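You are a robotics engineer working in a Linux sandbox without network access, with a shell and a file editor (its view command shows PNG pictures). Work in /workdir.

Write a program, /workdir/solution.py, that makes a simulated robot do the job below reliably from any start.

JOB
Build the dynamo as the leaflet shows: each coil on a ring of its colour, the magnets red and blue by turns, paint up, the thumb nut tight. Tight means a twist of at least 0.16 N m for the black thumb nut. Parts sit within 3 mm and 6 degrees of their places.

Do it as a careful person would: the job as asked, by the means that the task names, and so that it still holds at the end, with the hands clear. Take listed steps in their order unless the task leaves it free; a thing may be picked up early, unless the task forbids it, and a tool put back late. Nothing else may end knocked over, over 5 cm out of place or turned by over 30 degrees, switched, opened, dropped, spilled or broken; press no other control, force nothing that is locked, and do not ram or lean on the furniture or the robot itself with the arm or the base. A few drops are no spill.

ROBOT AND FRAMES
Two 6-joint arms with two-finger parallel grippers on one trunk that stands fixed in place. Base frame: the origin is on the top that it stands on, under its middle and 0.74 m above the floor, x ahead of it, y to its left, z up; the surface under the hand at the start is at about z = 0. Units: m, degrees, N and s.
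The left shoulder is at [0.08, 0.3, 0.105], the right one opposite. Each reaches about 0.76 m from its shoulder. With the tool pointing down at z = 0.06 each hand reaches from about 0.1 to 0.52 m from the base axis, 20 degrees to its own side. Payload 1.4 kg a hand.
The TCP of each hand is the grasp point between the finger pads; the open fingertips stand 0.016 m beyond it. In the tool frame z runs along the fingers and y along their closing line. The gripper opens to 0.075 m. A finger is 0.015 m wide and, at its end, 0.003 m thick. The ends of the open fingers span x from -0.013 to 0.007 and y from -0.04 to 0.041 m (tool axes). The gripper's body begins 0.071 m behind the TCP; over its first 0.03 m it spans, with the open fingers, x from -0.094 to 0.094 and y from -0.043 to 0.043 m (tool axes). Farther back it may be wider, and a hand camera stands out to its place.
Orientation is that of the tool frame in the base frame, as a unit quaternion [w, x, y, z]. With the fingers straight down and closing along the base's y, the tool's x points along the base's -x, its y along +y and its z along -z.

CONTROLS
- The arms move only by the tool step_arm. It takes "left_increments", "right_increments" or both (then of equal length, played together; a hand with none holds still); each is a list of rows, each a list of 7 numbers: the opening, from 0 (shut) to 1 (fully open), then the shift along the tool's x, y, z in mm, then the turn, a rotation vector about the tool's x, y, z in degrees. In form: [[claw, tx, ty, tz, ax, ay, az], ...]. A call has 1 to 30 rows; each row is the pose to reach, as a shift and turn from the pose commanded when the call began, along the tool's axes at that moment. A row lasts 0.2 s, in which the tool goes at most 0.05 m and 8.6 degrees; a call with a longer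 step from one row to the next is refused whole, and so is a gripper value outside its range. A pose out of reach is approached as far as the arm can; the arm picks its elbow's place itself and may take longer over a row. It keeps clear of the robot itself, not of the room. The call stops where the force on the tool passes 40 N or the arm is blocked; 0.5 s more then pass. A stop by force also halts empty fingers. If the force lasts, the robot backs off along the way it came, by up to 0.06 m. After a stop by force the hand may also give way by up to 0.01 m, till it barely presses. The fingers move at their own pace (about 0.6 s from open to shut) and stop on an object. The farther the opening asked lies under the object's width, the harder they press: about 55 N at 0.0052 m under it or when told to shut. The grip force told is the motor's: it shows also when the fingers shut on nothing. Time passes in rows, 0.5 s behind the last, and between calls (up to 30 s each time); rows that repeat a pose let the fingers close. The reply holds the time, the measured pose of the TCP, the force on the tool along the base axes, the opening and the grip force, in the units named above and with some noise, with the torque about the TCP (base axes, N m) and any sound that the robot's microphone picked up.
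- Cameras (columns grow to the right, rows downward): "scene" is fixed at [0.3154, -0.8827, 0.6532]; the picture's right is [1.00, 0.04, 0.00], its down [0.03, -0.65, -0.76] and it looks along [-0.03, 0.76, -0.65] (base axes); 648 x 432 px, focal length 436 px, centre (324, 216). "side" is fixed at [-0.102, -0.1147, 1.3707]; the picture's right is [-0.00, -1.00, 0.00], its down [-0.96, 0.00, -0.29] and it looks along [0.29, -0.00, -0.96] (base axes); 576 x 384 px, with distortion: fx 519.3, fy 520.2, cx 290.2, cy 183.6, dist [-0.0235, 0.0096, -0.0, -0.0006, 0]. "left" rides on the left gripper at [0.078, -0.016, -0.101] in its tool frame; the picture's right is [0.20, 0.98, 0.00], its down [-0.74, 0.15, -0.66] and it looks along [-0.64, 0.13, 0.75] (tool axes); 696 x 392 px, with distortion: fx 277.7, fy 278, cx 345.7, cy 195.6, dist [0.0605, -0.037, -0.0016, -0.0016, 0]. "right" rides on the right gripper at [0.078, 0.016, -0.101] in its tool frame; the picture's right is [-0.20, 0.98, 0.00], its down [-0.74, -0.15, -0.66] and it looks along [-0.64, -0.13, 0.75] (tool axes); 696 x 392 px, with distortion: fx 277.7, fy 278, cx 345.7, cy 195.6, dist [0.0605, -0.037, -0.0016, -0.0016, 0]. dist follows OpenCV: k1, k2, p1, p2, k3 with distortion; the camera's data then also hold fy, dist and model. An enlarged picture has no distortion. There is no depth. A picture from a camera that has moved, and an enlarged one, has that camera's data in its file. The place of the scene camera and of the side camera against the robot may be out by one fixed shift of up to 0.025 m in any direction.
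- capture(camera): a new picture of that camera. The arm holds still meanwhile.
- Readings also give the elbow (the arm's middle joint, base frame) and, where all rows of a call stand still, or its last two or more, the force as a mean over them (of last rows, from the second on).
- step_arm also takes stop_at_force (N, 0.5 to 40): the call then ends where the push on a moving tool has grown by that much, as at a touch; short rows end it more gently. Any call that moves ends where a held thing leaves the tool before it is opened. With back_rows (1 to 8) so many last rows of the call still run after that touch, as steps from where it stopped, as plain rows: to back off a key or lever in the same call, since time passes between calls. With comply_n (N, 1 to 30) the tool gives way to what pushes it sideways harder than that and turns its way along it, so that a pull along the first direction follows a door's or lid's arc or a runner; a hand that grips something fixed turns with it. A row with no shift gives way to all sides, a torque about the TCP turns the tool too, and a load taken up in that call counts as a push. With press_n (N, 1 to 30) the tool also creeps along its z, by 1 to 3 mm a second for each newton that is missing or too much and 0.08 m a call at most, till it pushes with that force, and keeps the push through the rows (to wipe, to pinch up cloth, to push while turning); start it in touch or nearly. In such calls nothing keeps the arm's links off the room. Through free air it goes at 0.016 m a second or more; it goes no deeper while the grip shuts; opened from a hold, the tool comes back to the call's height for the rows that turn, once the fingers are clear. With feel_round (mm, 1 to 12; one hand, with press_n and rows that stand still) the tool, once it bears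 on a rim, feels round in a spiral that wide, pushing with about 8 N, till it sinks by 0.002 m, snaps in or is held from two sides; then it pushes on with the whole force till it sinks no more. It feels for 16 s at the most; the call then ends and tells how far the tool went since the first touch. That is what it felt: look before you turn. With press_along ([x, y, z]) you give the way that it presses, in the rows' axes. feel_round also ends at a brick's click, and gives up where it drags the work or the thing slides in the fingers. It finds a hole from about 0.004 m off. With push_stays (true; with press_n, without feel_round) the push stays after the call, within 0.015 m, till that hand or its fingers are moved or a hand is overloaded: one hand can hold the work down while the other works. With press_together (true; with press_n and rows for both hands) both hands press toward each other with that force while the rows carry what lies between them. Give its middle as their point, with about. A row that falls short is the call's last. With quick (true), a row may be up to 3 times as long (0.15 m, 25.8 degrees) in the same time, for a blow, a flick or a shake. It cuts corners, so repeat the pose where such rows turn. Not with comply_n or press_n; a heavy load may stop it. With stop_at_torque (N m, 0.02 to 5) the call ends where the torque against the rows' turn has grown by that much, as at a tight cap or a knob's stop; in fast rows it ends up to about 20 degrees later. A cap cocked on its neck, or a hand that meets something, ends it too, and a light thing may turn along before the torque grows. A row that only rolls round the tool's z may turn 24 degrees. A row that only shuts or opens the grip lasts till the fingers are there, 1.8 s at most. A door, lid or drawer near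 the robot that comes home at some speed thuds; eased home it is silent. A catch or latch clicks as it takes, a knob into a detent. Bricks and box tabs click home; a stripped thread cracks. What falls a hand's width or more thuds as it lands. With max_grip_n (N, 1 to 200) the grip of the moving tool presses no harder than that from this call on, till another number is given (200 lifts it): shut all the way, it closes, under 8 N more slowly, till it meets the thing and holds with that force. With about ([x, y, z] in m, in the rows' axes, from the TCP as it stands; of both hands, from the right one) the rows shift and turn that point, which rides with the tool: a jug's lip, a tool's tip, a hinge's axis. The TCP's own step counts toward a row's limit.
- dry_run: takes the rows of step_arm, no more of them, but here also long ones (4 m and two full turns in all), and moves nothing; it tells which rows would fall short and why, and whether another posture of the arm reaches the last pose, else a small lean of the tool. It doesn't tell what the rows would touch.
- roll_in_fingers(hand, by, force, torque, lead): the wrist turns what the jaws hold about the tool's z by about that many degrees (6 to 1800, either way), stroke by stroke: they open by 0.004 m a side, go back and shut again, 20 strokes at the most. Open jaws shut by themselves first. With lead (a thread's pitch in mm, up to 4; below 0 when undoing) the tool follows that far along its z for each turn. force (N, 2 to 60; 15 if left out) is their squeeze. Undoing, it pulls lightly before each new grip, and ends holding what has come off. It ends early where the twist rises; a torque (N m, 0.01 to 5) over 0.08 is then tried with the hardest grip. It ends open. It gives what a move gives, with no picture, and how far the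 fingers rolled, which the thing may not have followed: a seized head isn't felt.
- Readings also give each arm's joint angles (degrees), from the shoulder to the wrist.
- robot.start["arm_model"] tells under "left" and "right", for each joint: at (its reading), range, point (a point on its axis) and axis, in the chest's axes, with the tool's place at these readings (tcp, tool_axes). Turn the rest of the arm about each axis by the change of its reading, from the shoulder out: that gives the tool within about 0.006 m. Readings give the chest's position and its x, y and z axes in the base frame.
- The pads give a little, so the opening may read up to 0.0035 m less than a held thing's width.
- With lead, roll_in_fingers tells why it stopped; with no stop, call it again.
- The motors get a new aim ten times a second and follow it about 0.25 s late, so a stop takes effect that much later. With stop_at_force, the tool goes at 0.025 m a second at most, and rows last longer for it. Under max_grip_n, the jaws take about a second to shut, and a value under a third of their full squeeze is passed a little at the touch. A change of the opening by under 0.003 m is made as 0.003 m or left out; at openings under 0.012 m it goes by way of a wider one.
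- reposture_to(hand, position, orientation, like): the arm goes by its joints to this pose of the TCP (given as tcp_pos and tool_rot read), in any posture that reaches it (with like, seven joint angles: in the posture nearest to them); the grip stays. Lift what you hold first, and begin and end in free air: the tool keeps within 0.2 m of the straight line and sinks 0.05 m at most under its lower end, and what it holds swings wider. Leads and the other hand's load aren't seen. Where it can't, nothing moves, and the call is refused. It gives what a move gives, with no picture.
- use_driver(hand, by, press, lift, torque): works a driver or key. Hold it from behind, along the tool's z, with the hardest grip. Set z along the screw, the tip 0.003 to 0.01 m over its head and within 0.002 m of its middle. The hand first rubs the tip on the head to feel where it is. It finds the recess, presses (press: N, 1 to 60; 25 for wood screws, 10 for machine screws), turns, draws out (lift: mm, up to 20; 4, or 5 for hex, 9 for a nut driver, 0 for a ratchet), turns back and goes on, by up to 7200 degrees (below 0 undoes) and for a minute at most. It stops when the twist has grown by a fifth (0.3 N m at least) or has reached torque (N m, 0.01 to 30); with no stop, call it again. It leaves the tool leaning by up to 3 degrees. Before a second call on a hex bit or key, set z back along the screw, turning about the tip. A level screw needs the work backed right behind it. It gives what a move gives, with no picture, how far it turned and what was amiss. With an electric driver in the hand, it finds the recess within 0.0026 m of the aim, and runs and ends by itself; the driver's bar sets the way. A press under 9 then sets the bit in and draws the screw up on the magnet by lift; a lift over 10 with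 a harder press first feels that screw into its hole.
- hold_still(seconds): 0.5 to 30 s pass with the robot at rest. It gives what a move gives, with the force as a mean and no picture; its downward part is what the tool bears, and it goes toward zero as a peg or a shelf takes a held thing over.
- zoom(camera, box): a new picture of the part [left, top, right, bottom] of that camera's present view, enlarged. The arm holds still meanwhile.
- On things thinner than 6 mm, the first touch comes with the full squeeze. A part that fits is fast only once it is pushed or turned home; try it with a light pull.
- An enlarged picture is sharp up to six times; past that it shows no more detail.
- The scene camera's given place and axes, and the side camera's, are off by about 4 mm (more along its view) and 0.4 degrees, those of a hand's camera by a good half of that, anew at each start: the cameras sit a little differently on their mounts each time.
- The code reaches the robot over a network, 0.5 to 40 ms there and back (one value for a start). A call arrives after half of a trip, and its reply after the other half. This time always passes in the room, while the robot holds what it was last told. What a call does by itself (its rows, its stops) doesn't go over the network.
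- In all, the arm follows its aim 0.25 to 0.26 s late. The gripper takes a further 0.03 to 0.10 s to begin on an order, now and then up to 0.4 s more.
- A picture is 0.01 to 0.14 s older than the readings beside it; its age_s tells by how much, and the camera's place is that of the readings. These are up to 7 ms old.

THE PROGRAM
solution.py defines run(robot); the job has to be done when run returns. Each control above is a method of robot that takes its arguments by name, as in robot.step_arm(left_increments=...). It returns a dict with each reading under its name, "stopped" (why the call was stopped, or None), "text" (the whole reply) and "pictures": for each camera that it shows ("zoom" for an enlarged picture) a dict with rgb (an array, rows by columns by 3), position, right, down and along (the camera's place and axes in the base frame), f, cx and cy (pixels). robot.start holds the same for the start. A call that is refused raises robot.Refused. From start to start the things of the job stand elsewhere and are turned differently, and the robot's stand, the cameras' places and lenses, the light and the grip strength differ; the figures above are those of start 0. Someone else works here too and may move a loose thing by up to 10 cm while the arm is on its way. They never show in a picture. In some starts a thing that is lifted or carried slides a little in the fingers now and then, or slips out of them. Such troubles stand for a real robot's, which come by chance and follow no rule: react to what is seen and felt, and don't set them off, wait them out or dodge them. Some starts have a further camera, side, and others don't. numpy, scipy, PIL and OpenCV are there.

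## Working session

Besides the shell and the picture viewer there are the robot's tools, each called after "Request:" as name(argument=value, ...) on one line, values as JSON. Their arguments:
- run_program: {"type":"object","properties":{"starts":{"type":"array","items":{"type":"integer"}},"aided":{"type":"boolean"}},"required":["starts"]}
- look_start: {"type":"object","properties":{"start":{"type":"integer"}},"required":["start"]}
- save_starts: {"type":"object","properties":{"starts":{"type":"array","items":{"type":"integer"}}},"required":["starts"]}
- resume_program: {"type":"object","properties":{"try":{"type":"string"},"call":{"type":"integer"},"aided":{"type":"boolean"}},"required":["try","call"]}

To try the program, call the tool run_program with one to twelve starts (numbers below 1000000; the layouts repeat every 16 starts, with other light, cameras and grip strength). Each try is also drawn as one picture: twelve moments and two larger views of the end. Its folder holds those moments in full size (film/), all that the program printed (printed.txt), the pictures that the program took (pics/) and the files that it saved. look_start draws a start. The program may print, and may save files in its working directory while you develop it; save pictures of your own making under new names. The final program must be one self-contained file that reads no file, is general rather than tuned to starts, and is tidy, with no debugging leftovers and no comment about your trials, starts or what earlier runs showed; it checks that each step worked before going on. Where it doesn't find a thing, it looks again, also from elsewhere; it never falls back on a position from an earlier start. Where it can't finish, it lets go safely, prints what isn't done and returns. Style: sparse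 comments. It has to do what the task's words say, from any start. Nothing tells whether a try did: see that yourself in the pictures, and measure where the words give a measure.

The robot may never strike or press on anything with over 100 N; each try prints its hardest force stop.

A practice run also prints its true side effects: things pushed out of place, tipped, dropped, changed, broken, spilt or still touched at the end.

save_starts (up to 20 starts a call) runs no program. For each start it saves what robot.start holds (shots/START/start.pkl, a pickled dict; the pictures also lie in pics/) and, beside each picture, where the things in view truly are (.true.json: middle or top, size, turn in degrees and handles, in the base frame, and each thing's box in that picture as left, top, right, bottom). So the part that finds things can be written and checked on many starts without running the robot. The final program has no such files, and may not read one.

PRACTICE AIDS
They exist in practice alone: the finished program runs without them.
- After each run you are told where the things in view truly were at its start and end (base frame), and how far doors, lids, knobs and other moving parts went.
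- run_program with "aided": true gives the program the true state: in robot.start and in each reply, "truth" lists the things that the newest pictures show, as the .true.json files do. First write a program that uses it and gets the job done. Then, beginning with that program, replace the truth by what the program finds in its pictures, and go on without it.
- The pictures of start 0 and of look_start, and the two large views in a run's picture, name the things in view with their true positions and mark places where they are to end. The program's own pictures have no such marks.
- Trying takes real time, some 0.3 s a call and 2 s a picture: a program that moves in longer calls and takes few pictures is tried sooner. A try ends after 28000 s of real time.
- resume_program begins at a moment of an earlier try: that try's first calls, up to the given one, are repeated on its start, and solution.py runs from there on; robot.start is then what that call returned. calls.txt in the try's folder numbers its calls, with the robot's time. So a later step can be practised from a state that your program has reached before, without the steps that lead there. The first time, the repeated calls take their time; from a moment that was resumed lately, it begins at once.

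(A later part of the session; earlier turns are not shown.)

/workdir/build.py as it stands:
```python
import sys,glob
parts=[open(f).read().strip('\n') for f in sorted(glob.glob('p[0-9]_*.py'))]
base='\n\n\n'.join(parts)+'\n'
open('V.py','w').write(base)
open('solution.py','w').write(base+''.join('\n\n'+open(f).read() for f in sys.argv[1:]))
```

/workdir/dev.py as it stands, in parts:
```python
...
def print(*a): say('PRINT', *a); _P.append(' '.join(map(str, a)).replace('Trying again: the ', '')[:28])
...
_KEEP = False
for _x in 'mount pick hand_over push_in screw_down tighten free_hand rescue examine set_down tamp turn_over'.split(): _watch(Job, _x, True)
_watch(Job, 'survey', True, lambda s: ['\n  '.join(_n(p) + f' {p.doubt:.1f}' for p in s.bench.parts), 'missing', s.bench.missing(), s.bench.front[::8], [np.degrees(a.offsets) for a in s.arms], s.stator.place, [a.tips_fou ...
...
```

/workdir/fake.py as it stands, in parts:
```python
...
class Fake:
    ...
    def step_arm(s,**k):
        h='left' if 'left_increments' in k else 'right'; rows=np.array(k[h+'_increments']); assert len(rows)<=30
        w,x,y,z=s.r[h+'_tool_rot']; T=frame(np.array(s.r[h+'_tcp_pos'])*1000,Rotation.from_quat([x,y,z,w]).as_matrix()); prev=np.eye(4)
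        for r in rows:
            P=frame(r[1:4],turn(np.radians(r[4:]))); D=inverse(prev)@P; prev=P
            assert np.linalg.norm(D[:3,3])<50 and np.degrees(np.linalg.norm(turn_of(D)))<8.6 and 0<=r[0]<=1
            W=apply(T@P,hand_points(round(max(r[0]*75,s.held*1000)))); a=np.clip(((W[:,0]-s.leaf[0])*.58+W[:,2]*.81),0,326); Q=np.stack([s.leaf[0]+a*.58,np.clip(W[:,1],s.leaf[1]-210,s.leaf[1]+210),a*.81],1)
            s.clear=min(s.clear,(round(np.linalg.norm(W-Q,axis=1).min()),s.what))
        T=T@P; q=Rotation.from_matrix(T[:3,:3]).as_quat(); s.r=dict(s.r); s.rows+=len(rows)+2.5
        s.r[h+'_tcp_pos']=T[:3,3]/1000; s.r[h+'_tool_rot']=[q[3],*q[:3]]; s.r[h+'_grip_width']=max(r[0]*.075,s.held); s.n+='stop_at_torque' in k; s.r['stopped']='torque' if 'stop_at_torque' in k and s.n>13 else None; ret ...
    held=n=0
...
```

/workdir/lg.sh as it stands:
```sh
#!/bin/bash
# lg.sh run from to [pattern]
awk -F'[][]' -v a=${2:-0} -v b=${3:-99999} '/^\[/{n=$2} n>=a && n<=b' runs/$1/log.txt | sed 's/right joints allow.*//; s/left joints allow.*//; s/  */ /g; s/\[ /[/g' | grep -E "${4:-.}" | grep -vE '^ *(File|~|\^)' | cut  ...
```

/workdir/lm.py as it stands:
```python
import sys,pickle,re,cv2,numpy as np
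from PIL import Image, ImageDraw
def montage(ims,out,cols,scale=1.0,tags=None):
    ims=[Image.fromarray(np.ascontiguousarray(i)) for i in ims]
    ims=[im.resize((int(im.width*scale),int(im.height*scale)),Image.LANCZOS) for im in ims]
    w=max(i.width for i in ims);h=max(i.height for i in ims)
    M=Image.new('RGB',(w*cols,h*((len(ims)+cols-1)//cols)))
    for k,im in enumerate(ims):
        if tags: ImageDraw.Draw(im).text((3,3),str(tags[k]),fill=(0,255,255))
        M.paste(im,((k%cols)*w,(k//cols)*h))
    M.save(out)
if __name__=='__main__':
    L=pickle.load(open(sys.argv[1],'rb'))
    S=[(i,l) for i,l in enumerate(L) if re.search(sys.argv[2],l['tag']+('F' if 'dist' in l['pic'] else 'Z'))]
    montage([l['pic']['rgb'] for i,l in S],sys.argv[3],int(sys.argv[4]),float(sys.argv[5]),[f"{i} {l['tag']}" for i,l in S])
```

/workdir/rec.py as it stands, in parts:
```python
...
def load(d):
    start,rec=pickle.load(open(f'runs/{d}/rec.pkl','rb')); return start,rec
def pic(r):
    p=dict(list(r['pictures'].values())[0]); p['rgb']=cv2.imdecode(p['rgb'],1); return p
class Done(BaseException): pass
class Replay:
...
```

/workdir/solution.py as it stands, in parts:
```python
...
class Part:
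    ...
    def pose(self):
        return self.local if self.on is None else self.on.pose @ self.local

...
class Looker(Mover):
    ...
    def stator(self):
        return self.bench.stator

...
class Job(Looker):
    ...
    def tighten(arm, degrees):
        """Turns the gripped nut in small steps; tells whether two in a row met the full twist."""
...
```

```bash
cd /workdir && sed -i "s/'mount pick hand_over push_in screw_down tighten free_hand/'mount pick hand_over push_in screw_down free_hand/" dev.py; for s in 50 60; do echo "=== $s"; W=200 ./lg.sh 017_start$s 0 99999 'SLIP|PRINT|examine|turn_over|spot_fallen|>> mount' | awk '/SLIP sleeve/{f=1} f' | head -24; done; cat t18.py | head -60; cat t17.sh
```

```text
=== 50
[254] SLIP sleeve [262.65 62.56 93.13] lean 6.7
[256] PRINT Trying again: the sleeve slipped out of the fingers.
[262] >> examine sleeve [263.1 63.14 93.56]
[303] >> examine sleeve [344.66 -255.03 24. ]
[310] >> examine sleeve [281.76 -51.32 24. ]
[335] >> examine sleeve [435.18 -76.43 24. ]
[359] >> examine sleeve [287.37 -220.75 24. ]
[366] >> examine sleeve [394.9 -241.78 24. ]
[388] >> examine sleeve [262.56 43.17 0. ]
[394] PRINT Not finished, as the sleeve was not found. Not mounted: 1 sleeve, 2 bearing, 1 rotor, 2 red magnet, 2 blue magnet, 1 nut.
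=== 60
[317] SLIP sleeve [309.34 -80.41 88.75] lean 6.91
[319] PRINT Trying again: the sleeve slipped out of the fingers.
[326] >> examine sleeve [308.87 -79.71 87.72]
[333] << examine = sleeve@[282.1 -109.3 20.5]
[333] >> turn_over sleeve@[282.1 -109.3 20.5]
[333] !! turn_over Trouble there is no way to take the fallen sleeve
[333] PRINT Trying again: there is no way to take the fallen sleeve.
[339] >> examine sleeve [308.87 -79.71 87.72]
[347] << examine = sleeve@[297. -90.2 19.8]
[347] >> turn_over sleeve@[297. -90.2 19.8]
[347] !! turn_over Trouble there is no way to take the fallen sleeve
[347] PRINT Trying again: there is no way to take the fallen sleeve.
[353] >> examine sleeve [308.87 -79.71 87.72]
[359] << examine = sleeve@[281.8 -109.6 21.6]
[407] >> examine sleeve [408.12 -244.49 24. ]
[432] >> examine sleeve [303.26 -371.21 24. ]
[439] >> examine sleeve [272.79 -201.19 24. ]
[453] << examine = sleeve@[281.5 -108.3 19.7]
[466] >> examine sleeve [303.21 -110.29 0. ]
[474] << examine = sleeve@[298. -91.2 20.5]
[474] PRINT Not finished, as the sleeve was not found. Not mounted: 1 sleeve, 2 bearing, 1 rotor, 2 red magnet, 2 blue magnet, 1 nut.
# false positives: look for other kinds with the real fallen part known
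import sys,time,pickle; from t16 import *; from lm import montage
from V import *
if 'locate_fallen' not in globals(): exec(open('p2b.py').read())
exec(open('t17.py').read().split('for i,d in')[0].split('out=[]')[1])
part=int(sys.argv[1]); out=[]
rng=np.random.default_rng(part)
for i,d in enumerate(drops()):
    if i%2!=part or d['tag'].split('.')[0] in('0','6','7','13') and int(d['tag'].split('.')[1])>1: continue
    views=[d['mk'](c) for c in d['views'] if not c['zoom']]
    known=[Part(k,p) for k,p in d['parts']]
    def cover(ks):
        for v in views:
            for k in ks:
                if k.shape.radius<30: v.cover(k.outline(2))
    cover(known); B=lambda:np.array([k.solids()[0] for k in known])
    pose,score=locate_fallen(views,d['kind'],d['near']*(1,1,0),B()); known.append(Part(d['kind'],pose)); cover(known[-1:])
    for kind in ['yellow','green','white','sleeve','bearing','red','blue','nut','rotor']:
        if rng.random()<0.35: continue
        pose,score=locate_fallen(views,kind,d['near']*(1,1,0),B())
        if score>0.17: out.append((kind,np.hstack([draw(v,kind,pose) for v in views]),f"{d['tag']} {kind} s{score:.2f} t{angle(pose[:3,2],UP):.0f} z{Part(kind,pose).middle[2]:.0f}",score))
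pickle.dump(out,open(f'v/o{part}.pk','wb'))
export OMP_NUM_THREADS=1
python3 ${T:-t17.py} 0 2 $@ & python3 ${T:-t17.py} 1 2 $@; wait
python3 -c "
import pickle; from lm import montage
o=sorted(pickle.load(open('v/o0.pk','rb'))+pickle.load(open('v/o1.pk','rb')),key=lambda x:x[0]); print(len(o),max(x[3] for x in o))
montage([x[1] for x in o],'v/a.png',4,1,[x[2] for x in o])"
```

```bash
cd /workdir && cat > caps.py <<'E'
# caps.py out cols scale run:from-to ... : montage of the wide pictures in a range of calls
import sys
from rec import *
ims=[];tags=[]
for a in sys.argv[4:]:
    d,sel=a.split(':'); st,rec=load(d)
    for t in sel.split(','):
        lo,hi=map(int,t.split('-'))
        for i in range(lo,min(hi,len(rec))+1):
            if rec[i-1][0]=='capture': ims.append((255*(pic(rec[i-1][2])['rgb']/255)**.8).astype(np.uint8)); tags.append(f'{d} {i}')
montage(ims,sys.argv[1],int(sys.argv[2]),float(sys.argv[3]),tags); print(tags)
E
python3 caps.py v/a.png 3 0.8 017_start50:262-272 017_start60:326-333,339-347; for s in 54 61 62 57; do echo "=== $s"; W=130 ./lg.sh 017_start$s 0 99999 'SLIP|PRINT|examine =|>> turn_over' | tail -16; done
```

```text
['017_start50 264', '017_start50 266', '017_start50 268', '017_start50 270', '017_start50 272', '017_start60 328', '017_start60 330', '017_start60 332', '017_start60 341', '017_start60 344', '017_start60 346']
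=== 54
[90] PRINT Trying again: the yellow is not where it was.
[181] PRINT Trying again: the sleeve slipped out of the fingers.
[199] PRINT Trying again: the sleeve slipped out of the fingers.
[223] << examine = sleeve@[442.9 29.4 11.5]
[223] >> turn_over sleeve@[442.9 29.4 11.5]
[247] << examine = sleeve@[170. 68.6 7.2]
[247] >> turn_over sleeve@[170. 68.6 7.2]
[336] SLIP bearing [357.52 101.14 70.32] lean 10.03
[338] PRINT Trying again: the bearing slipped out of the fingers.
[381] SLIP red [254.34 -24.59 67.33] lean 3.1
[383] PRINT Trying again: the red slipped out of the fingers.
[627] PRINT Not finished, as the red was not found. Not mounted: 1 red magnet, 2 blue magnet, 1 nut.
=== 61
[187] PRINT Trying again: the sleeve is not where it was.
[204] SLIP sleeve [267.13 71.04 72.59] lean 12.56
[206] PRINT Trying again: the sleeve slipped out of the fingers.
[234] << examine = sleeve@[253. 107.2 8.6]
[234] >> turn_over sleeve@[253. 107.2 8.6]
[279] SLIP bearing [346.88 18.73 70.46] lean 7.78
[281] PRINT Trying again: the bearing slipped out of the fingers.
[526] SLIP rotor [372.08 -156.99 74.72] lean 22.65
[528] PRINT Trying again: the rotor slipped out of the fingers.
[694] PRINT Not finished, as the rotor was not found. Not mounted: 1 bearing, 1 rotor, 2 red magnet, 2 blue magnet, 1 nut.
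=== 62
[138] SLIP green [307.62 64.43 72.74] lean 5.32
[140] PRINT Trying again: the green slipped out of the fingers.
[154] << examine = green@[304.5 70.5 36.8]
[154] >> turn_over green@[304.5 70.5 36.8]
[241] PRINT Trying again: the yellow slipped out of the fingers.
[259] SLIP yellow [338.59 -6.38 94.75] lean 3.49
[261] PRINT Trying again: the yellow slipped out of the fingers.
[360] PRINT Not finished, as the yellow was not found. Not mounted: 1 yellow coil, 1 sleeve, 2 bearing, 1 rotor, 2 red magnet, 2 b
=== 57
[60] PRINT Trying again: the white is not where it was.
[116] SLIP green [217.56 -25.12 77.81] lean 19.04
[118] PRINT Trying again: the green slipped out of the fingers.
[169] SLIP white [213.91 -121.67 93.42] lean 22.03
[171] PRINT Trying again: the white slipped out of the fingers.
[186] << examine = white@[243.7 -134.9 29. ]
[186] >> turn_over white@[243.7 -134.9 29. ]
[350] SLIP sleeve [275.11 -81.98 68.25] lean 18.82
[352] PRINT Trying again: the sleeve slipped out of the fingers.
[526] PRINT Not finished, as the sleeve was not found. Not mounted: 1 sleeve, 2 bearing, 1 rotor, 2 red magnet, 2 blue magnet, 1 n
```

View /workdir/v/a.png

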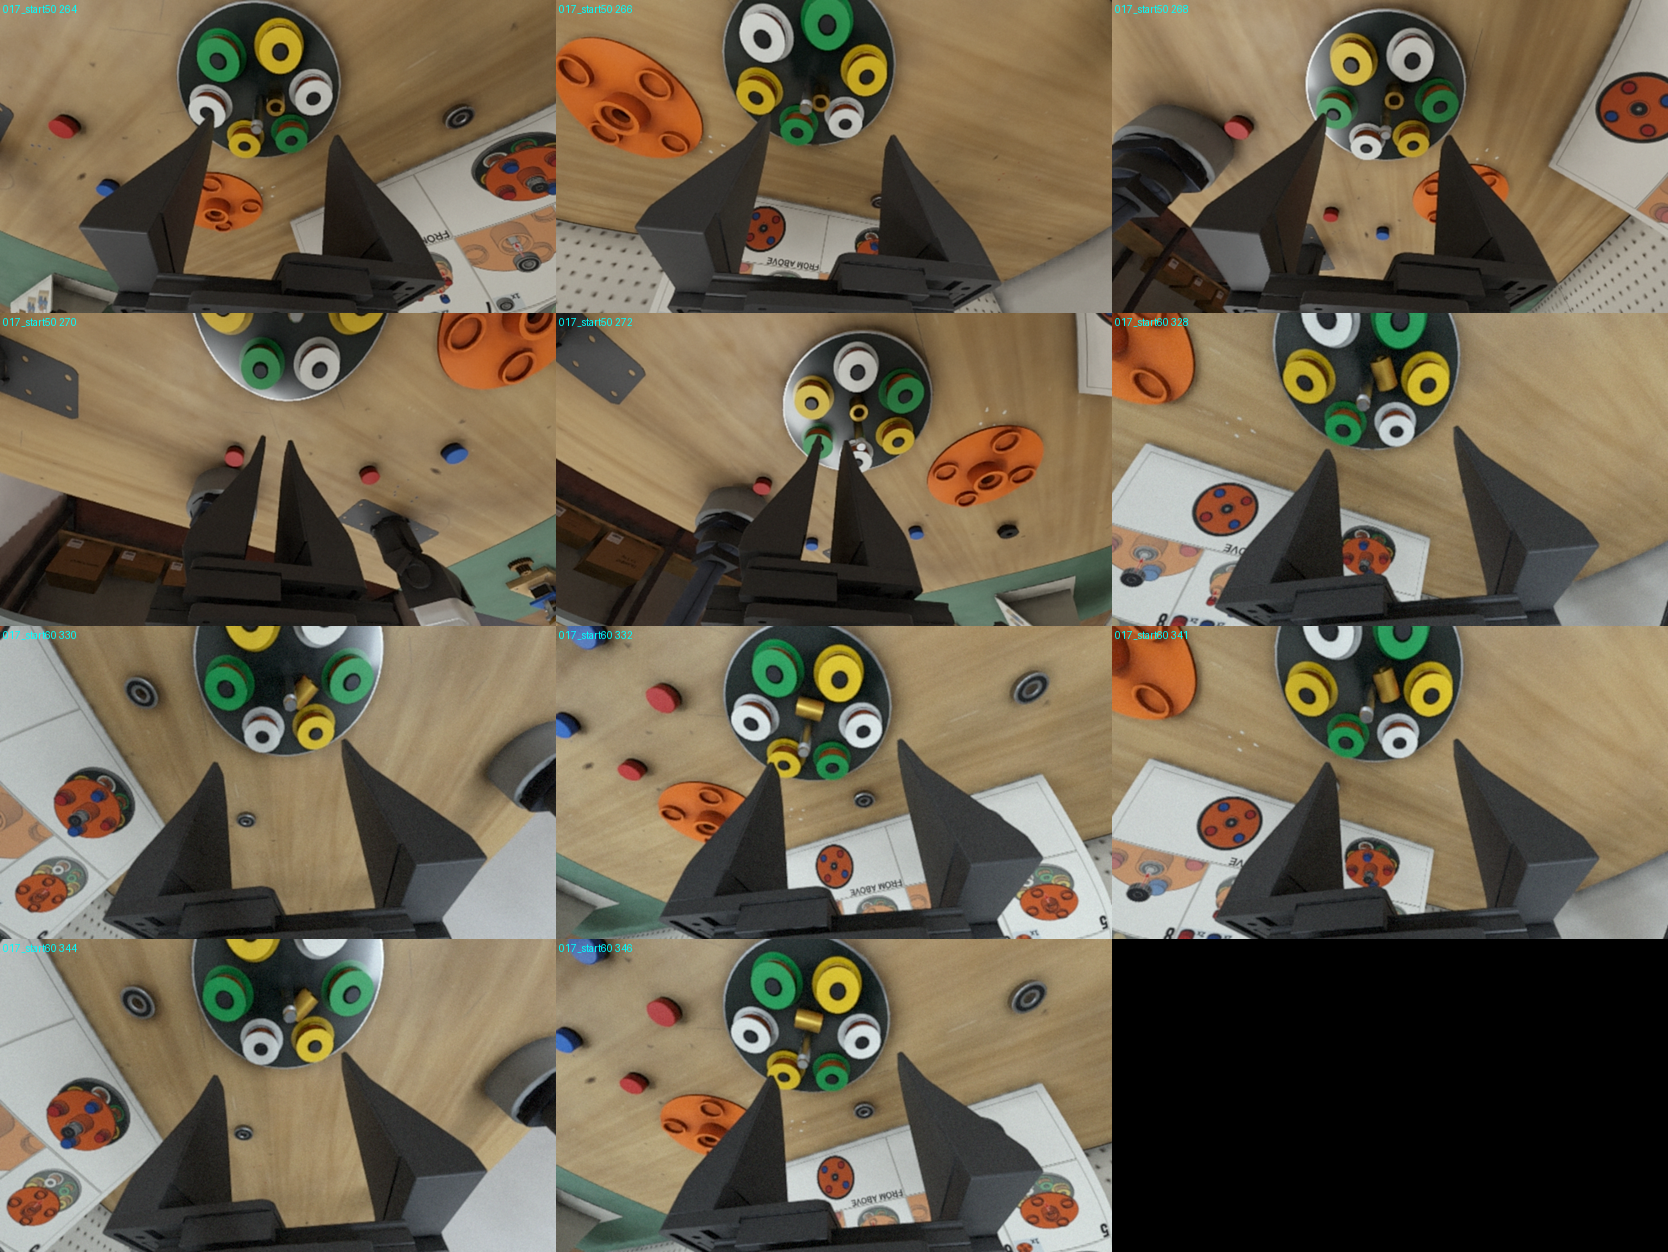

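```bash
cd /workdir && python3 caps.py v/a.png 3 0.8 017_start62:262-276 017_start54:384-397 017_start57:353-366 017_start56:144-158; W=130 ./lg.sh 017_start56 100 360 'SLIP|PRINT|examine|turn_over|mount' | head -40
```

```text
['017_start62 270', '017_start62 272', '017_start62 274', '017_start62 276', '017_start54 391', '017_start54 393', '017_start54 395', '017_start54 397', '017_start57 360', '017_start57 363', '017_start57 366', '017_start56 152', '017_start56 155', '017_start56 157']
[106] << examine = green@[383.4 9.2 10.8]
[106] >> turn_over green@[383.4 9.2 10.8]
[135] << mount = green@[349.4 -16. 12. ]
[135] >> mount white seat(stator,[27. 47. 12.])
[143] PRINT Trying again: the white slipped out of the fingers.
[150] >> examine white [322.36 32.64 49.41]
[176] >> examine white [493.42 -44.92 18. ]
[184] >> examine white [174.32 44.33 18. ]
[208] >> examine white [497.95 27.67 18. ]
[215] >> examine white [495.76 99.47 18. ]
[245] >> examine white [499.18 -140.53 18. ]
[254] >> examine white [287.14 79.58 18. ]
[262] >> examine white [534.4 -299.92 18. ]
[275] >> examine white [667.35 -323.54 18. ]
[307] >> examine white [137.75 174.33 18. ]
[330] >> examine white [295.54 -14.75 0. ]
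```

View /workdir/v/a.png

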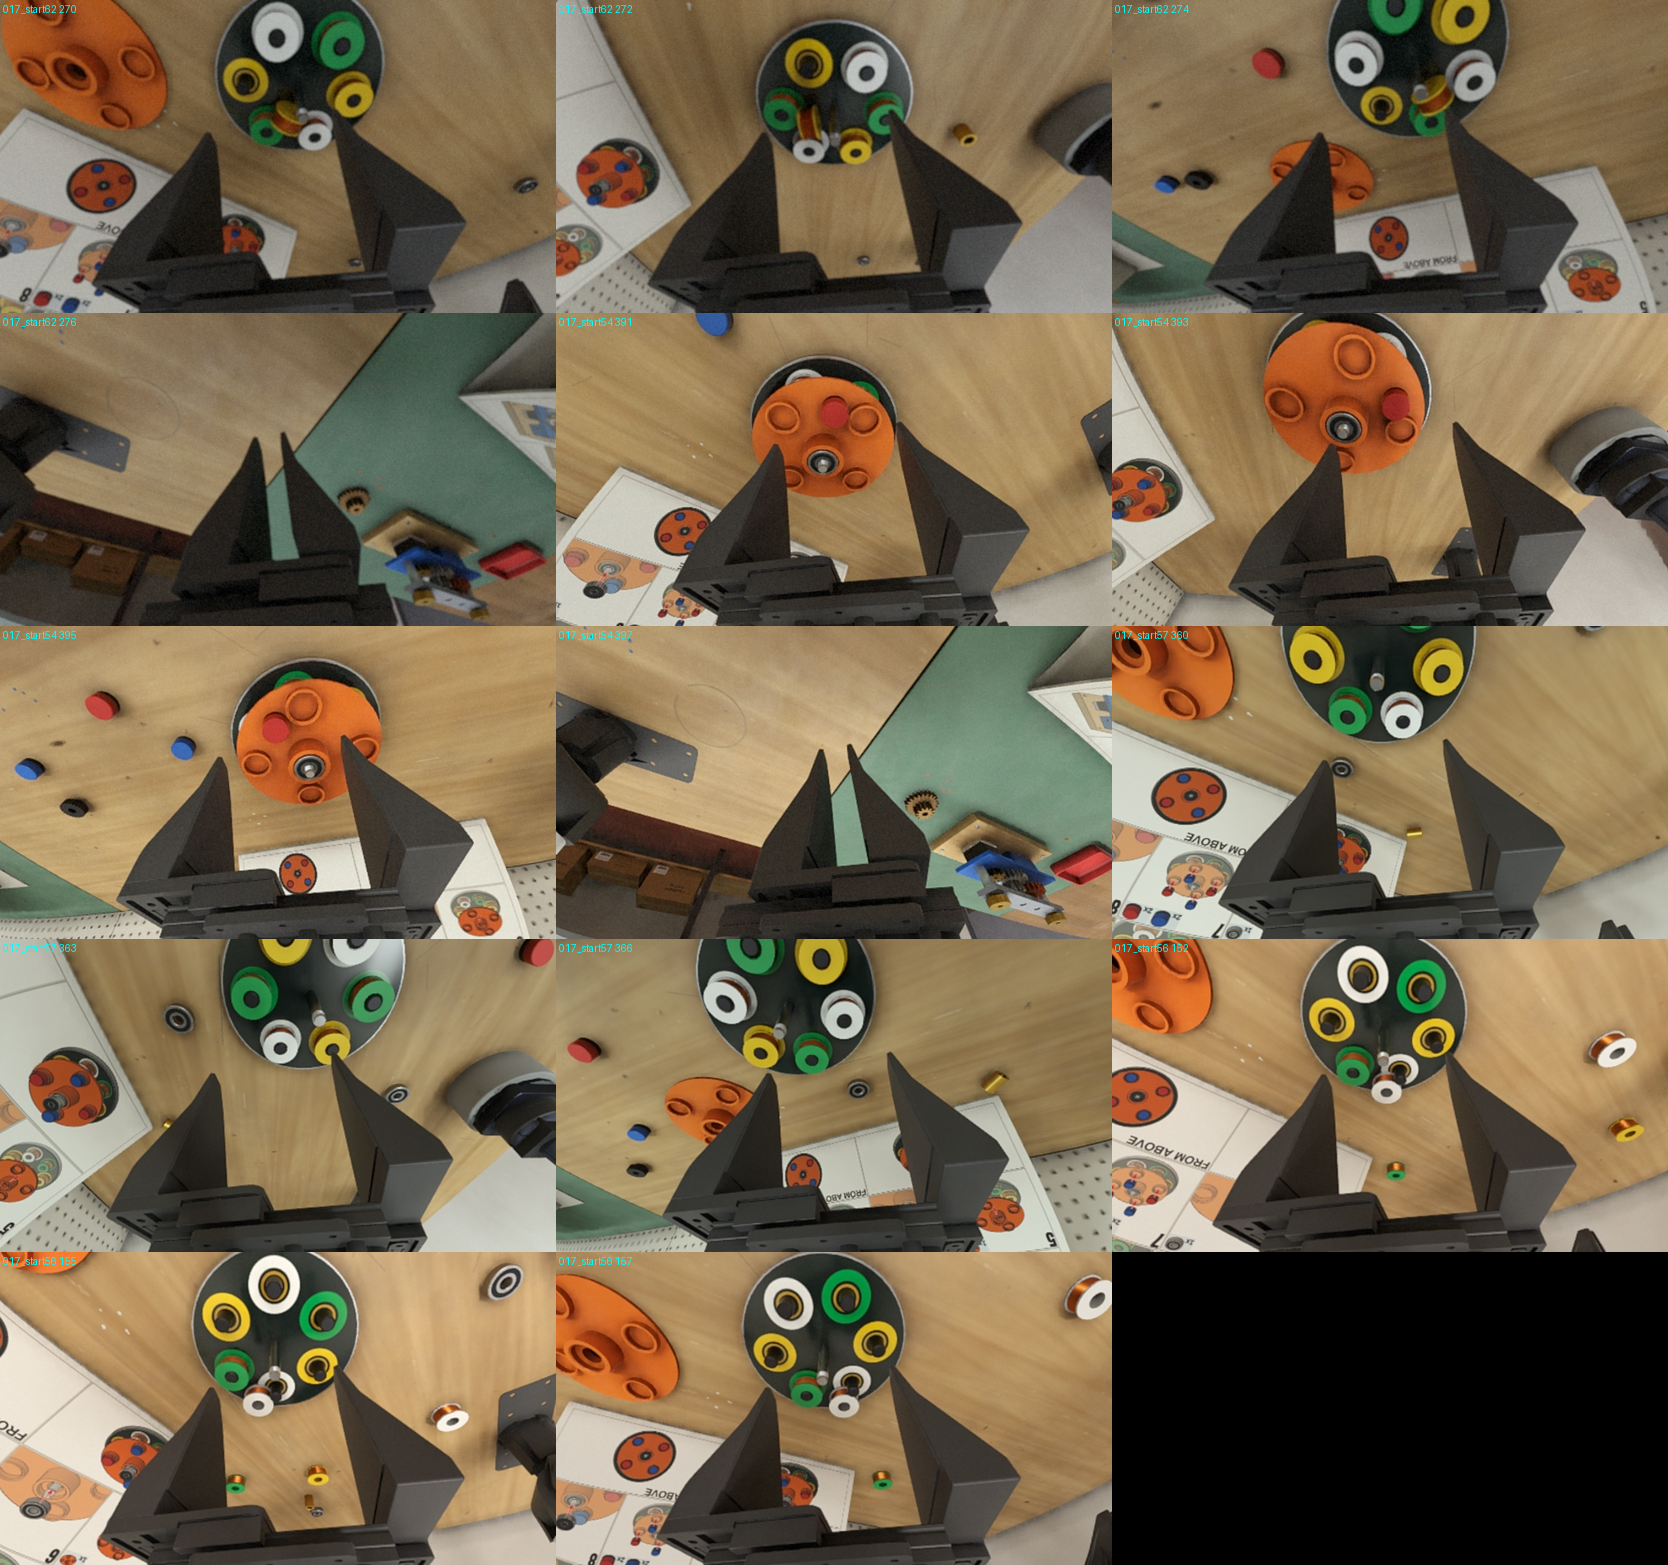

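```bash
cd /workdir && cat replay.py; cat t16.py; cat t17.py
```

```text
import sys,rec,numpy as np,cv2
def play(d,upto=None,keep=False,src='solution.py'):
    G={'__name__':'sol'}; exec(compile(open(src).read(),'solution.py','exec'),G); G['_KEEP']=keep
    R=rec.Replay(d,upto); jobs=[]; init=G['Job'].__init__
    def i2(s,r): init(s,r); jobs.append(s)
    G['Job'].__init__=i2
    class N(list):
        def __getitem__(s,i): return R.i
    G['_N']=N()
    try: G['run'](R)
    except rec.Done as e: print('replay:',e)
    return G,jobs[0]
if __name__=='__main__':
    G,j=play(sys.argv[1]); print('\n'.join(G['_LOG']))
import pickle,glob,rec,sys,numpy as np,V,cv2
def drops(pat='014*'):
    for f in sorted(glob.glob(f'runs/{pat}/drops.pkl')):
        run=f.split('/')[1]; R=rec.load(run)[1]; R=[r for r in R if not isinstance(r[2],str)]
        for i,d in enumerate(pickle.load(open(f,'rb'))):
            def mk(c,R=R):
                rgb=rec.pic(R[c['call']-1][2])['rgb']
                v=V.View(dict(rgb=rgb,right=[1,0,0],down=[0,1,0],along=[0,0,1],position=[0,0,0],f=1,cx=0,cy=0),c['wood'])
                v.pose,v.focal,v.centre,v.lens=c['pose'],c['focal'],c['centre'],c['lens']; v.blind=np.unpackbits(c['blind']).reshape(rgb.shape[:2]); return v
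            yield dict(d,tag=f"{run[9:]}.{i}",mk=mk)
def crop(v,place,mm=40,size=150):
    p=v.project(place); h=mm*v.scale_at(place); M=np.array([[size/2/h,0,size/2-p[0]*size/2/h],[0,size/2/h,size/2-p[1]*size/2/h]])
    return cv2.warpAffine(np.clip(v.rgb,0,255).astype(np.uint8),M,(size,size),flags=cv2.INTER_LINEAR),M
if __name__=='__main__':
    from lm import montage
    ims=[];tags=[]
    for d in drops():
        if d['place'] is None: continue
        Z=[c for c in d['views'] if c['zoom']]
        ims.append(np.hstack([crop(d['mk'](c),d['place'],40 if d['kind']!='rotor' else 110,140)[0] for c in (Z*3)[:3]])); tags.append(f"{d['tag']} {d['kind']} t{d['tilt']} z{d['place'][2]:.0f}")
    montage(ims,'v/a.png',4,1,tags)
import sys,time,pickle; from t16 import *; from lm import montage
from V import *
np.set_printoptions(precision=1,suppress=True)
part=int(sys.argv[1]); nparts=int(sys.argv[2]); sel=sys.argv[3:]; out=[]
def draw(v,kind,pose,size=130):
    sk=SKINS[kind]; half=max(t for _,_,t in sk.bodies)/2; im,M=crop(v,apply(pose,UP*half),34 if kind!='rotor' else 105,size)
    for r,f,t in sk.bodies:
        for z,col in((f,(0,255,255)),(t,(255,0,255))):
            for p in v.project(apply(pose,polar(r,np.arange(0,360,15),z)))@M[:,:2].T+M[:,2]: cv2.circle(im,tuple(np.rint(p).astype(int).tolist()),0,col)
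    return im
for i,d in enumerate(drops()):
    if i%nparts!=part or sel and not any(s in(d['tag'],d['kind']) for s in sel): continue
    views=[d['mk'](c) for c in d['views'] if not c['zoom']]; t0=time.time()
    known=[Part(k,p) for k,p in d['parts']]
    for v in views:
        for k in known:
            if k.shape.radius<30: v.cover(k.outline(1))
    pose,score=locate_fallen(views,d['kind'],d['near']*(1,1,0),np.array([k.solids()[0] for k in known])); q=Part(d['kind'],pose); P=[]
    tag=f"{d['tag']} {d['kind']} s{score:.2f} t{angle(pose[:3,2],UP):.0f} z{q.middle[2]:.0f}"
    print(tag,q.middle,'| truth',d['place'],d['tilt'],f'{time.time()-t0:.1f}s') if sel else 0
    out.append((i,np.hstack([draw(v,d['kind'],pose) for v in views]),tag,time.time()-t0))
pickle.dump(out,open(f'v/o{part}.pk','wb'))
```

```bash
cd /workdir && mkdir -p ex && cat > mkex.py <<'E'
# dump every spot_fallen call of a recorded run
import sys,rec,pickle,numpy as np,cv2
for d in sys.argv[1:]:
    G={'__name__':'sol'}; exec(compile(open(f'runs/{d}/solution.py').read(),'solution.py','exec'),G)
    R=rec.Replay(d); out=[]
    class N(list):
        def __getitem__(s,i): return R.i
    G['_N']=N(); sf=G['Bench'].spot_fallen
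    def hook(B,views,kind,near):
        e=dict(tag=f'{d[:3]}_{d[9:]}.{R.i}',kind=kind,near=near.copy(),parts=[(p.kind,p.pose.copy(),p.on is not None) for p in B.parts],stator=B.stator.pose.copy(),front=B.front.copy(),
               offsets=[a.offsets.copy() for a in B.arms],bases=[a.base.copy() for a in B.arms],
               views=[dict(rgb=cv2.imencode('.png',v.rgb.astype(np.uint8))[1],pose=v.pose.copy(),focal=v.focal,centre=v.centre,lens=v.lens,blind=np.packbits(v.blind),wood=v.wood) for v in views])
        r=sf(B,views,kind,near); e['old']=None if r is None else r.pose.copy(); out.append(e); return r
    G['Bench'].spot_fallen=hook
    def stop(*a): raise rec.Done('nut')
    G['Job'].screw_down=stop
    try: G['run'](R)
    except rec.Done as e: print(d,'replay:',e,R.i,len(out),flush=True)
    pickle.dump(out,open(f'ex/{d}.pkl','wb'))
E
export OMP_NUM_THREADS=1
(nohup python3 mkex.py 017_start50 017_start54 017_start56 017_start57 017_start49 017_start51 > ex/a.log 2>&1 &) ; (nohup python3 mkex.py 017_start60 017_start61 017_start62 017_start53 017_start52 017_start59 > ex/b.log 2>&1 &); 
python3 - <<'E'
s=open('/workdir/fake.py').read()
s=s.replace("s.r['stopped']='torque' if 'stop_at_torque' in k and s.n>13 else None; return s.r","s.r['stopped']='torque' if 'stop_at_torque' in k and s.n>11 else None; s.r[h+'_wrist_torque']=[0,0,0.3*(s.n>11)]; return s.r")
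open('/workdir/fake.py','w').write(s)
E
python3 build.py dev.py && python3 fake.py 3 | tail -2 && python3 - <<'E'
G={}; exec(open('/workdir/solution.py').read(),G)
class A:
    torque=[0,0,.3]
    def send(s,r): pass
print(G['Job'].tighten(A(),20), G['Job'].__dict__['tighten'])
E
```

```text
Trying again: the nut does not get tight.
3 (28, 'white[466.  17.]') 8s sim 638s gre:r0 whi:r0 yel:l0 gre:l0 whi:l16 yel:r0 sle:l16 bea:l0 bea:r0 rot:r0 bea:l0 bea:r0 red:r0 red:r0 blu:r0 blu:r0 nut:r0
True <staticmethod(<function Job.tighten at 0x7fb2712860c0>)>
```

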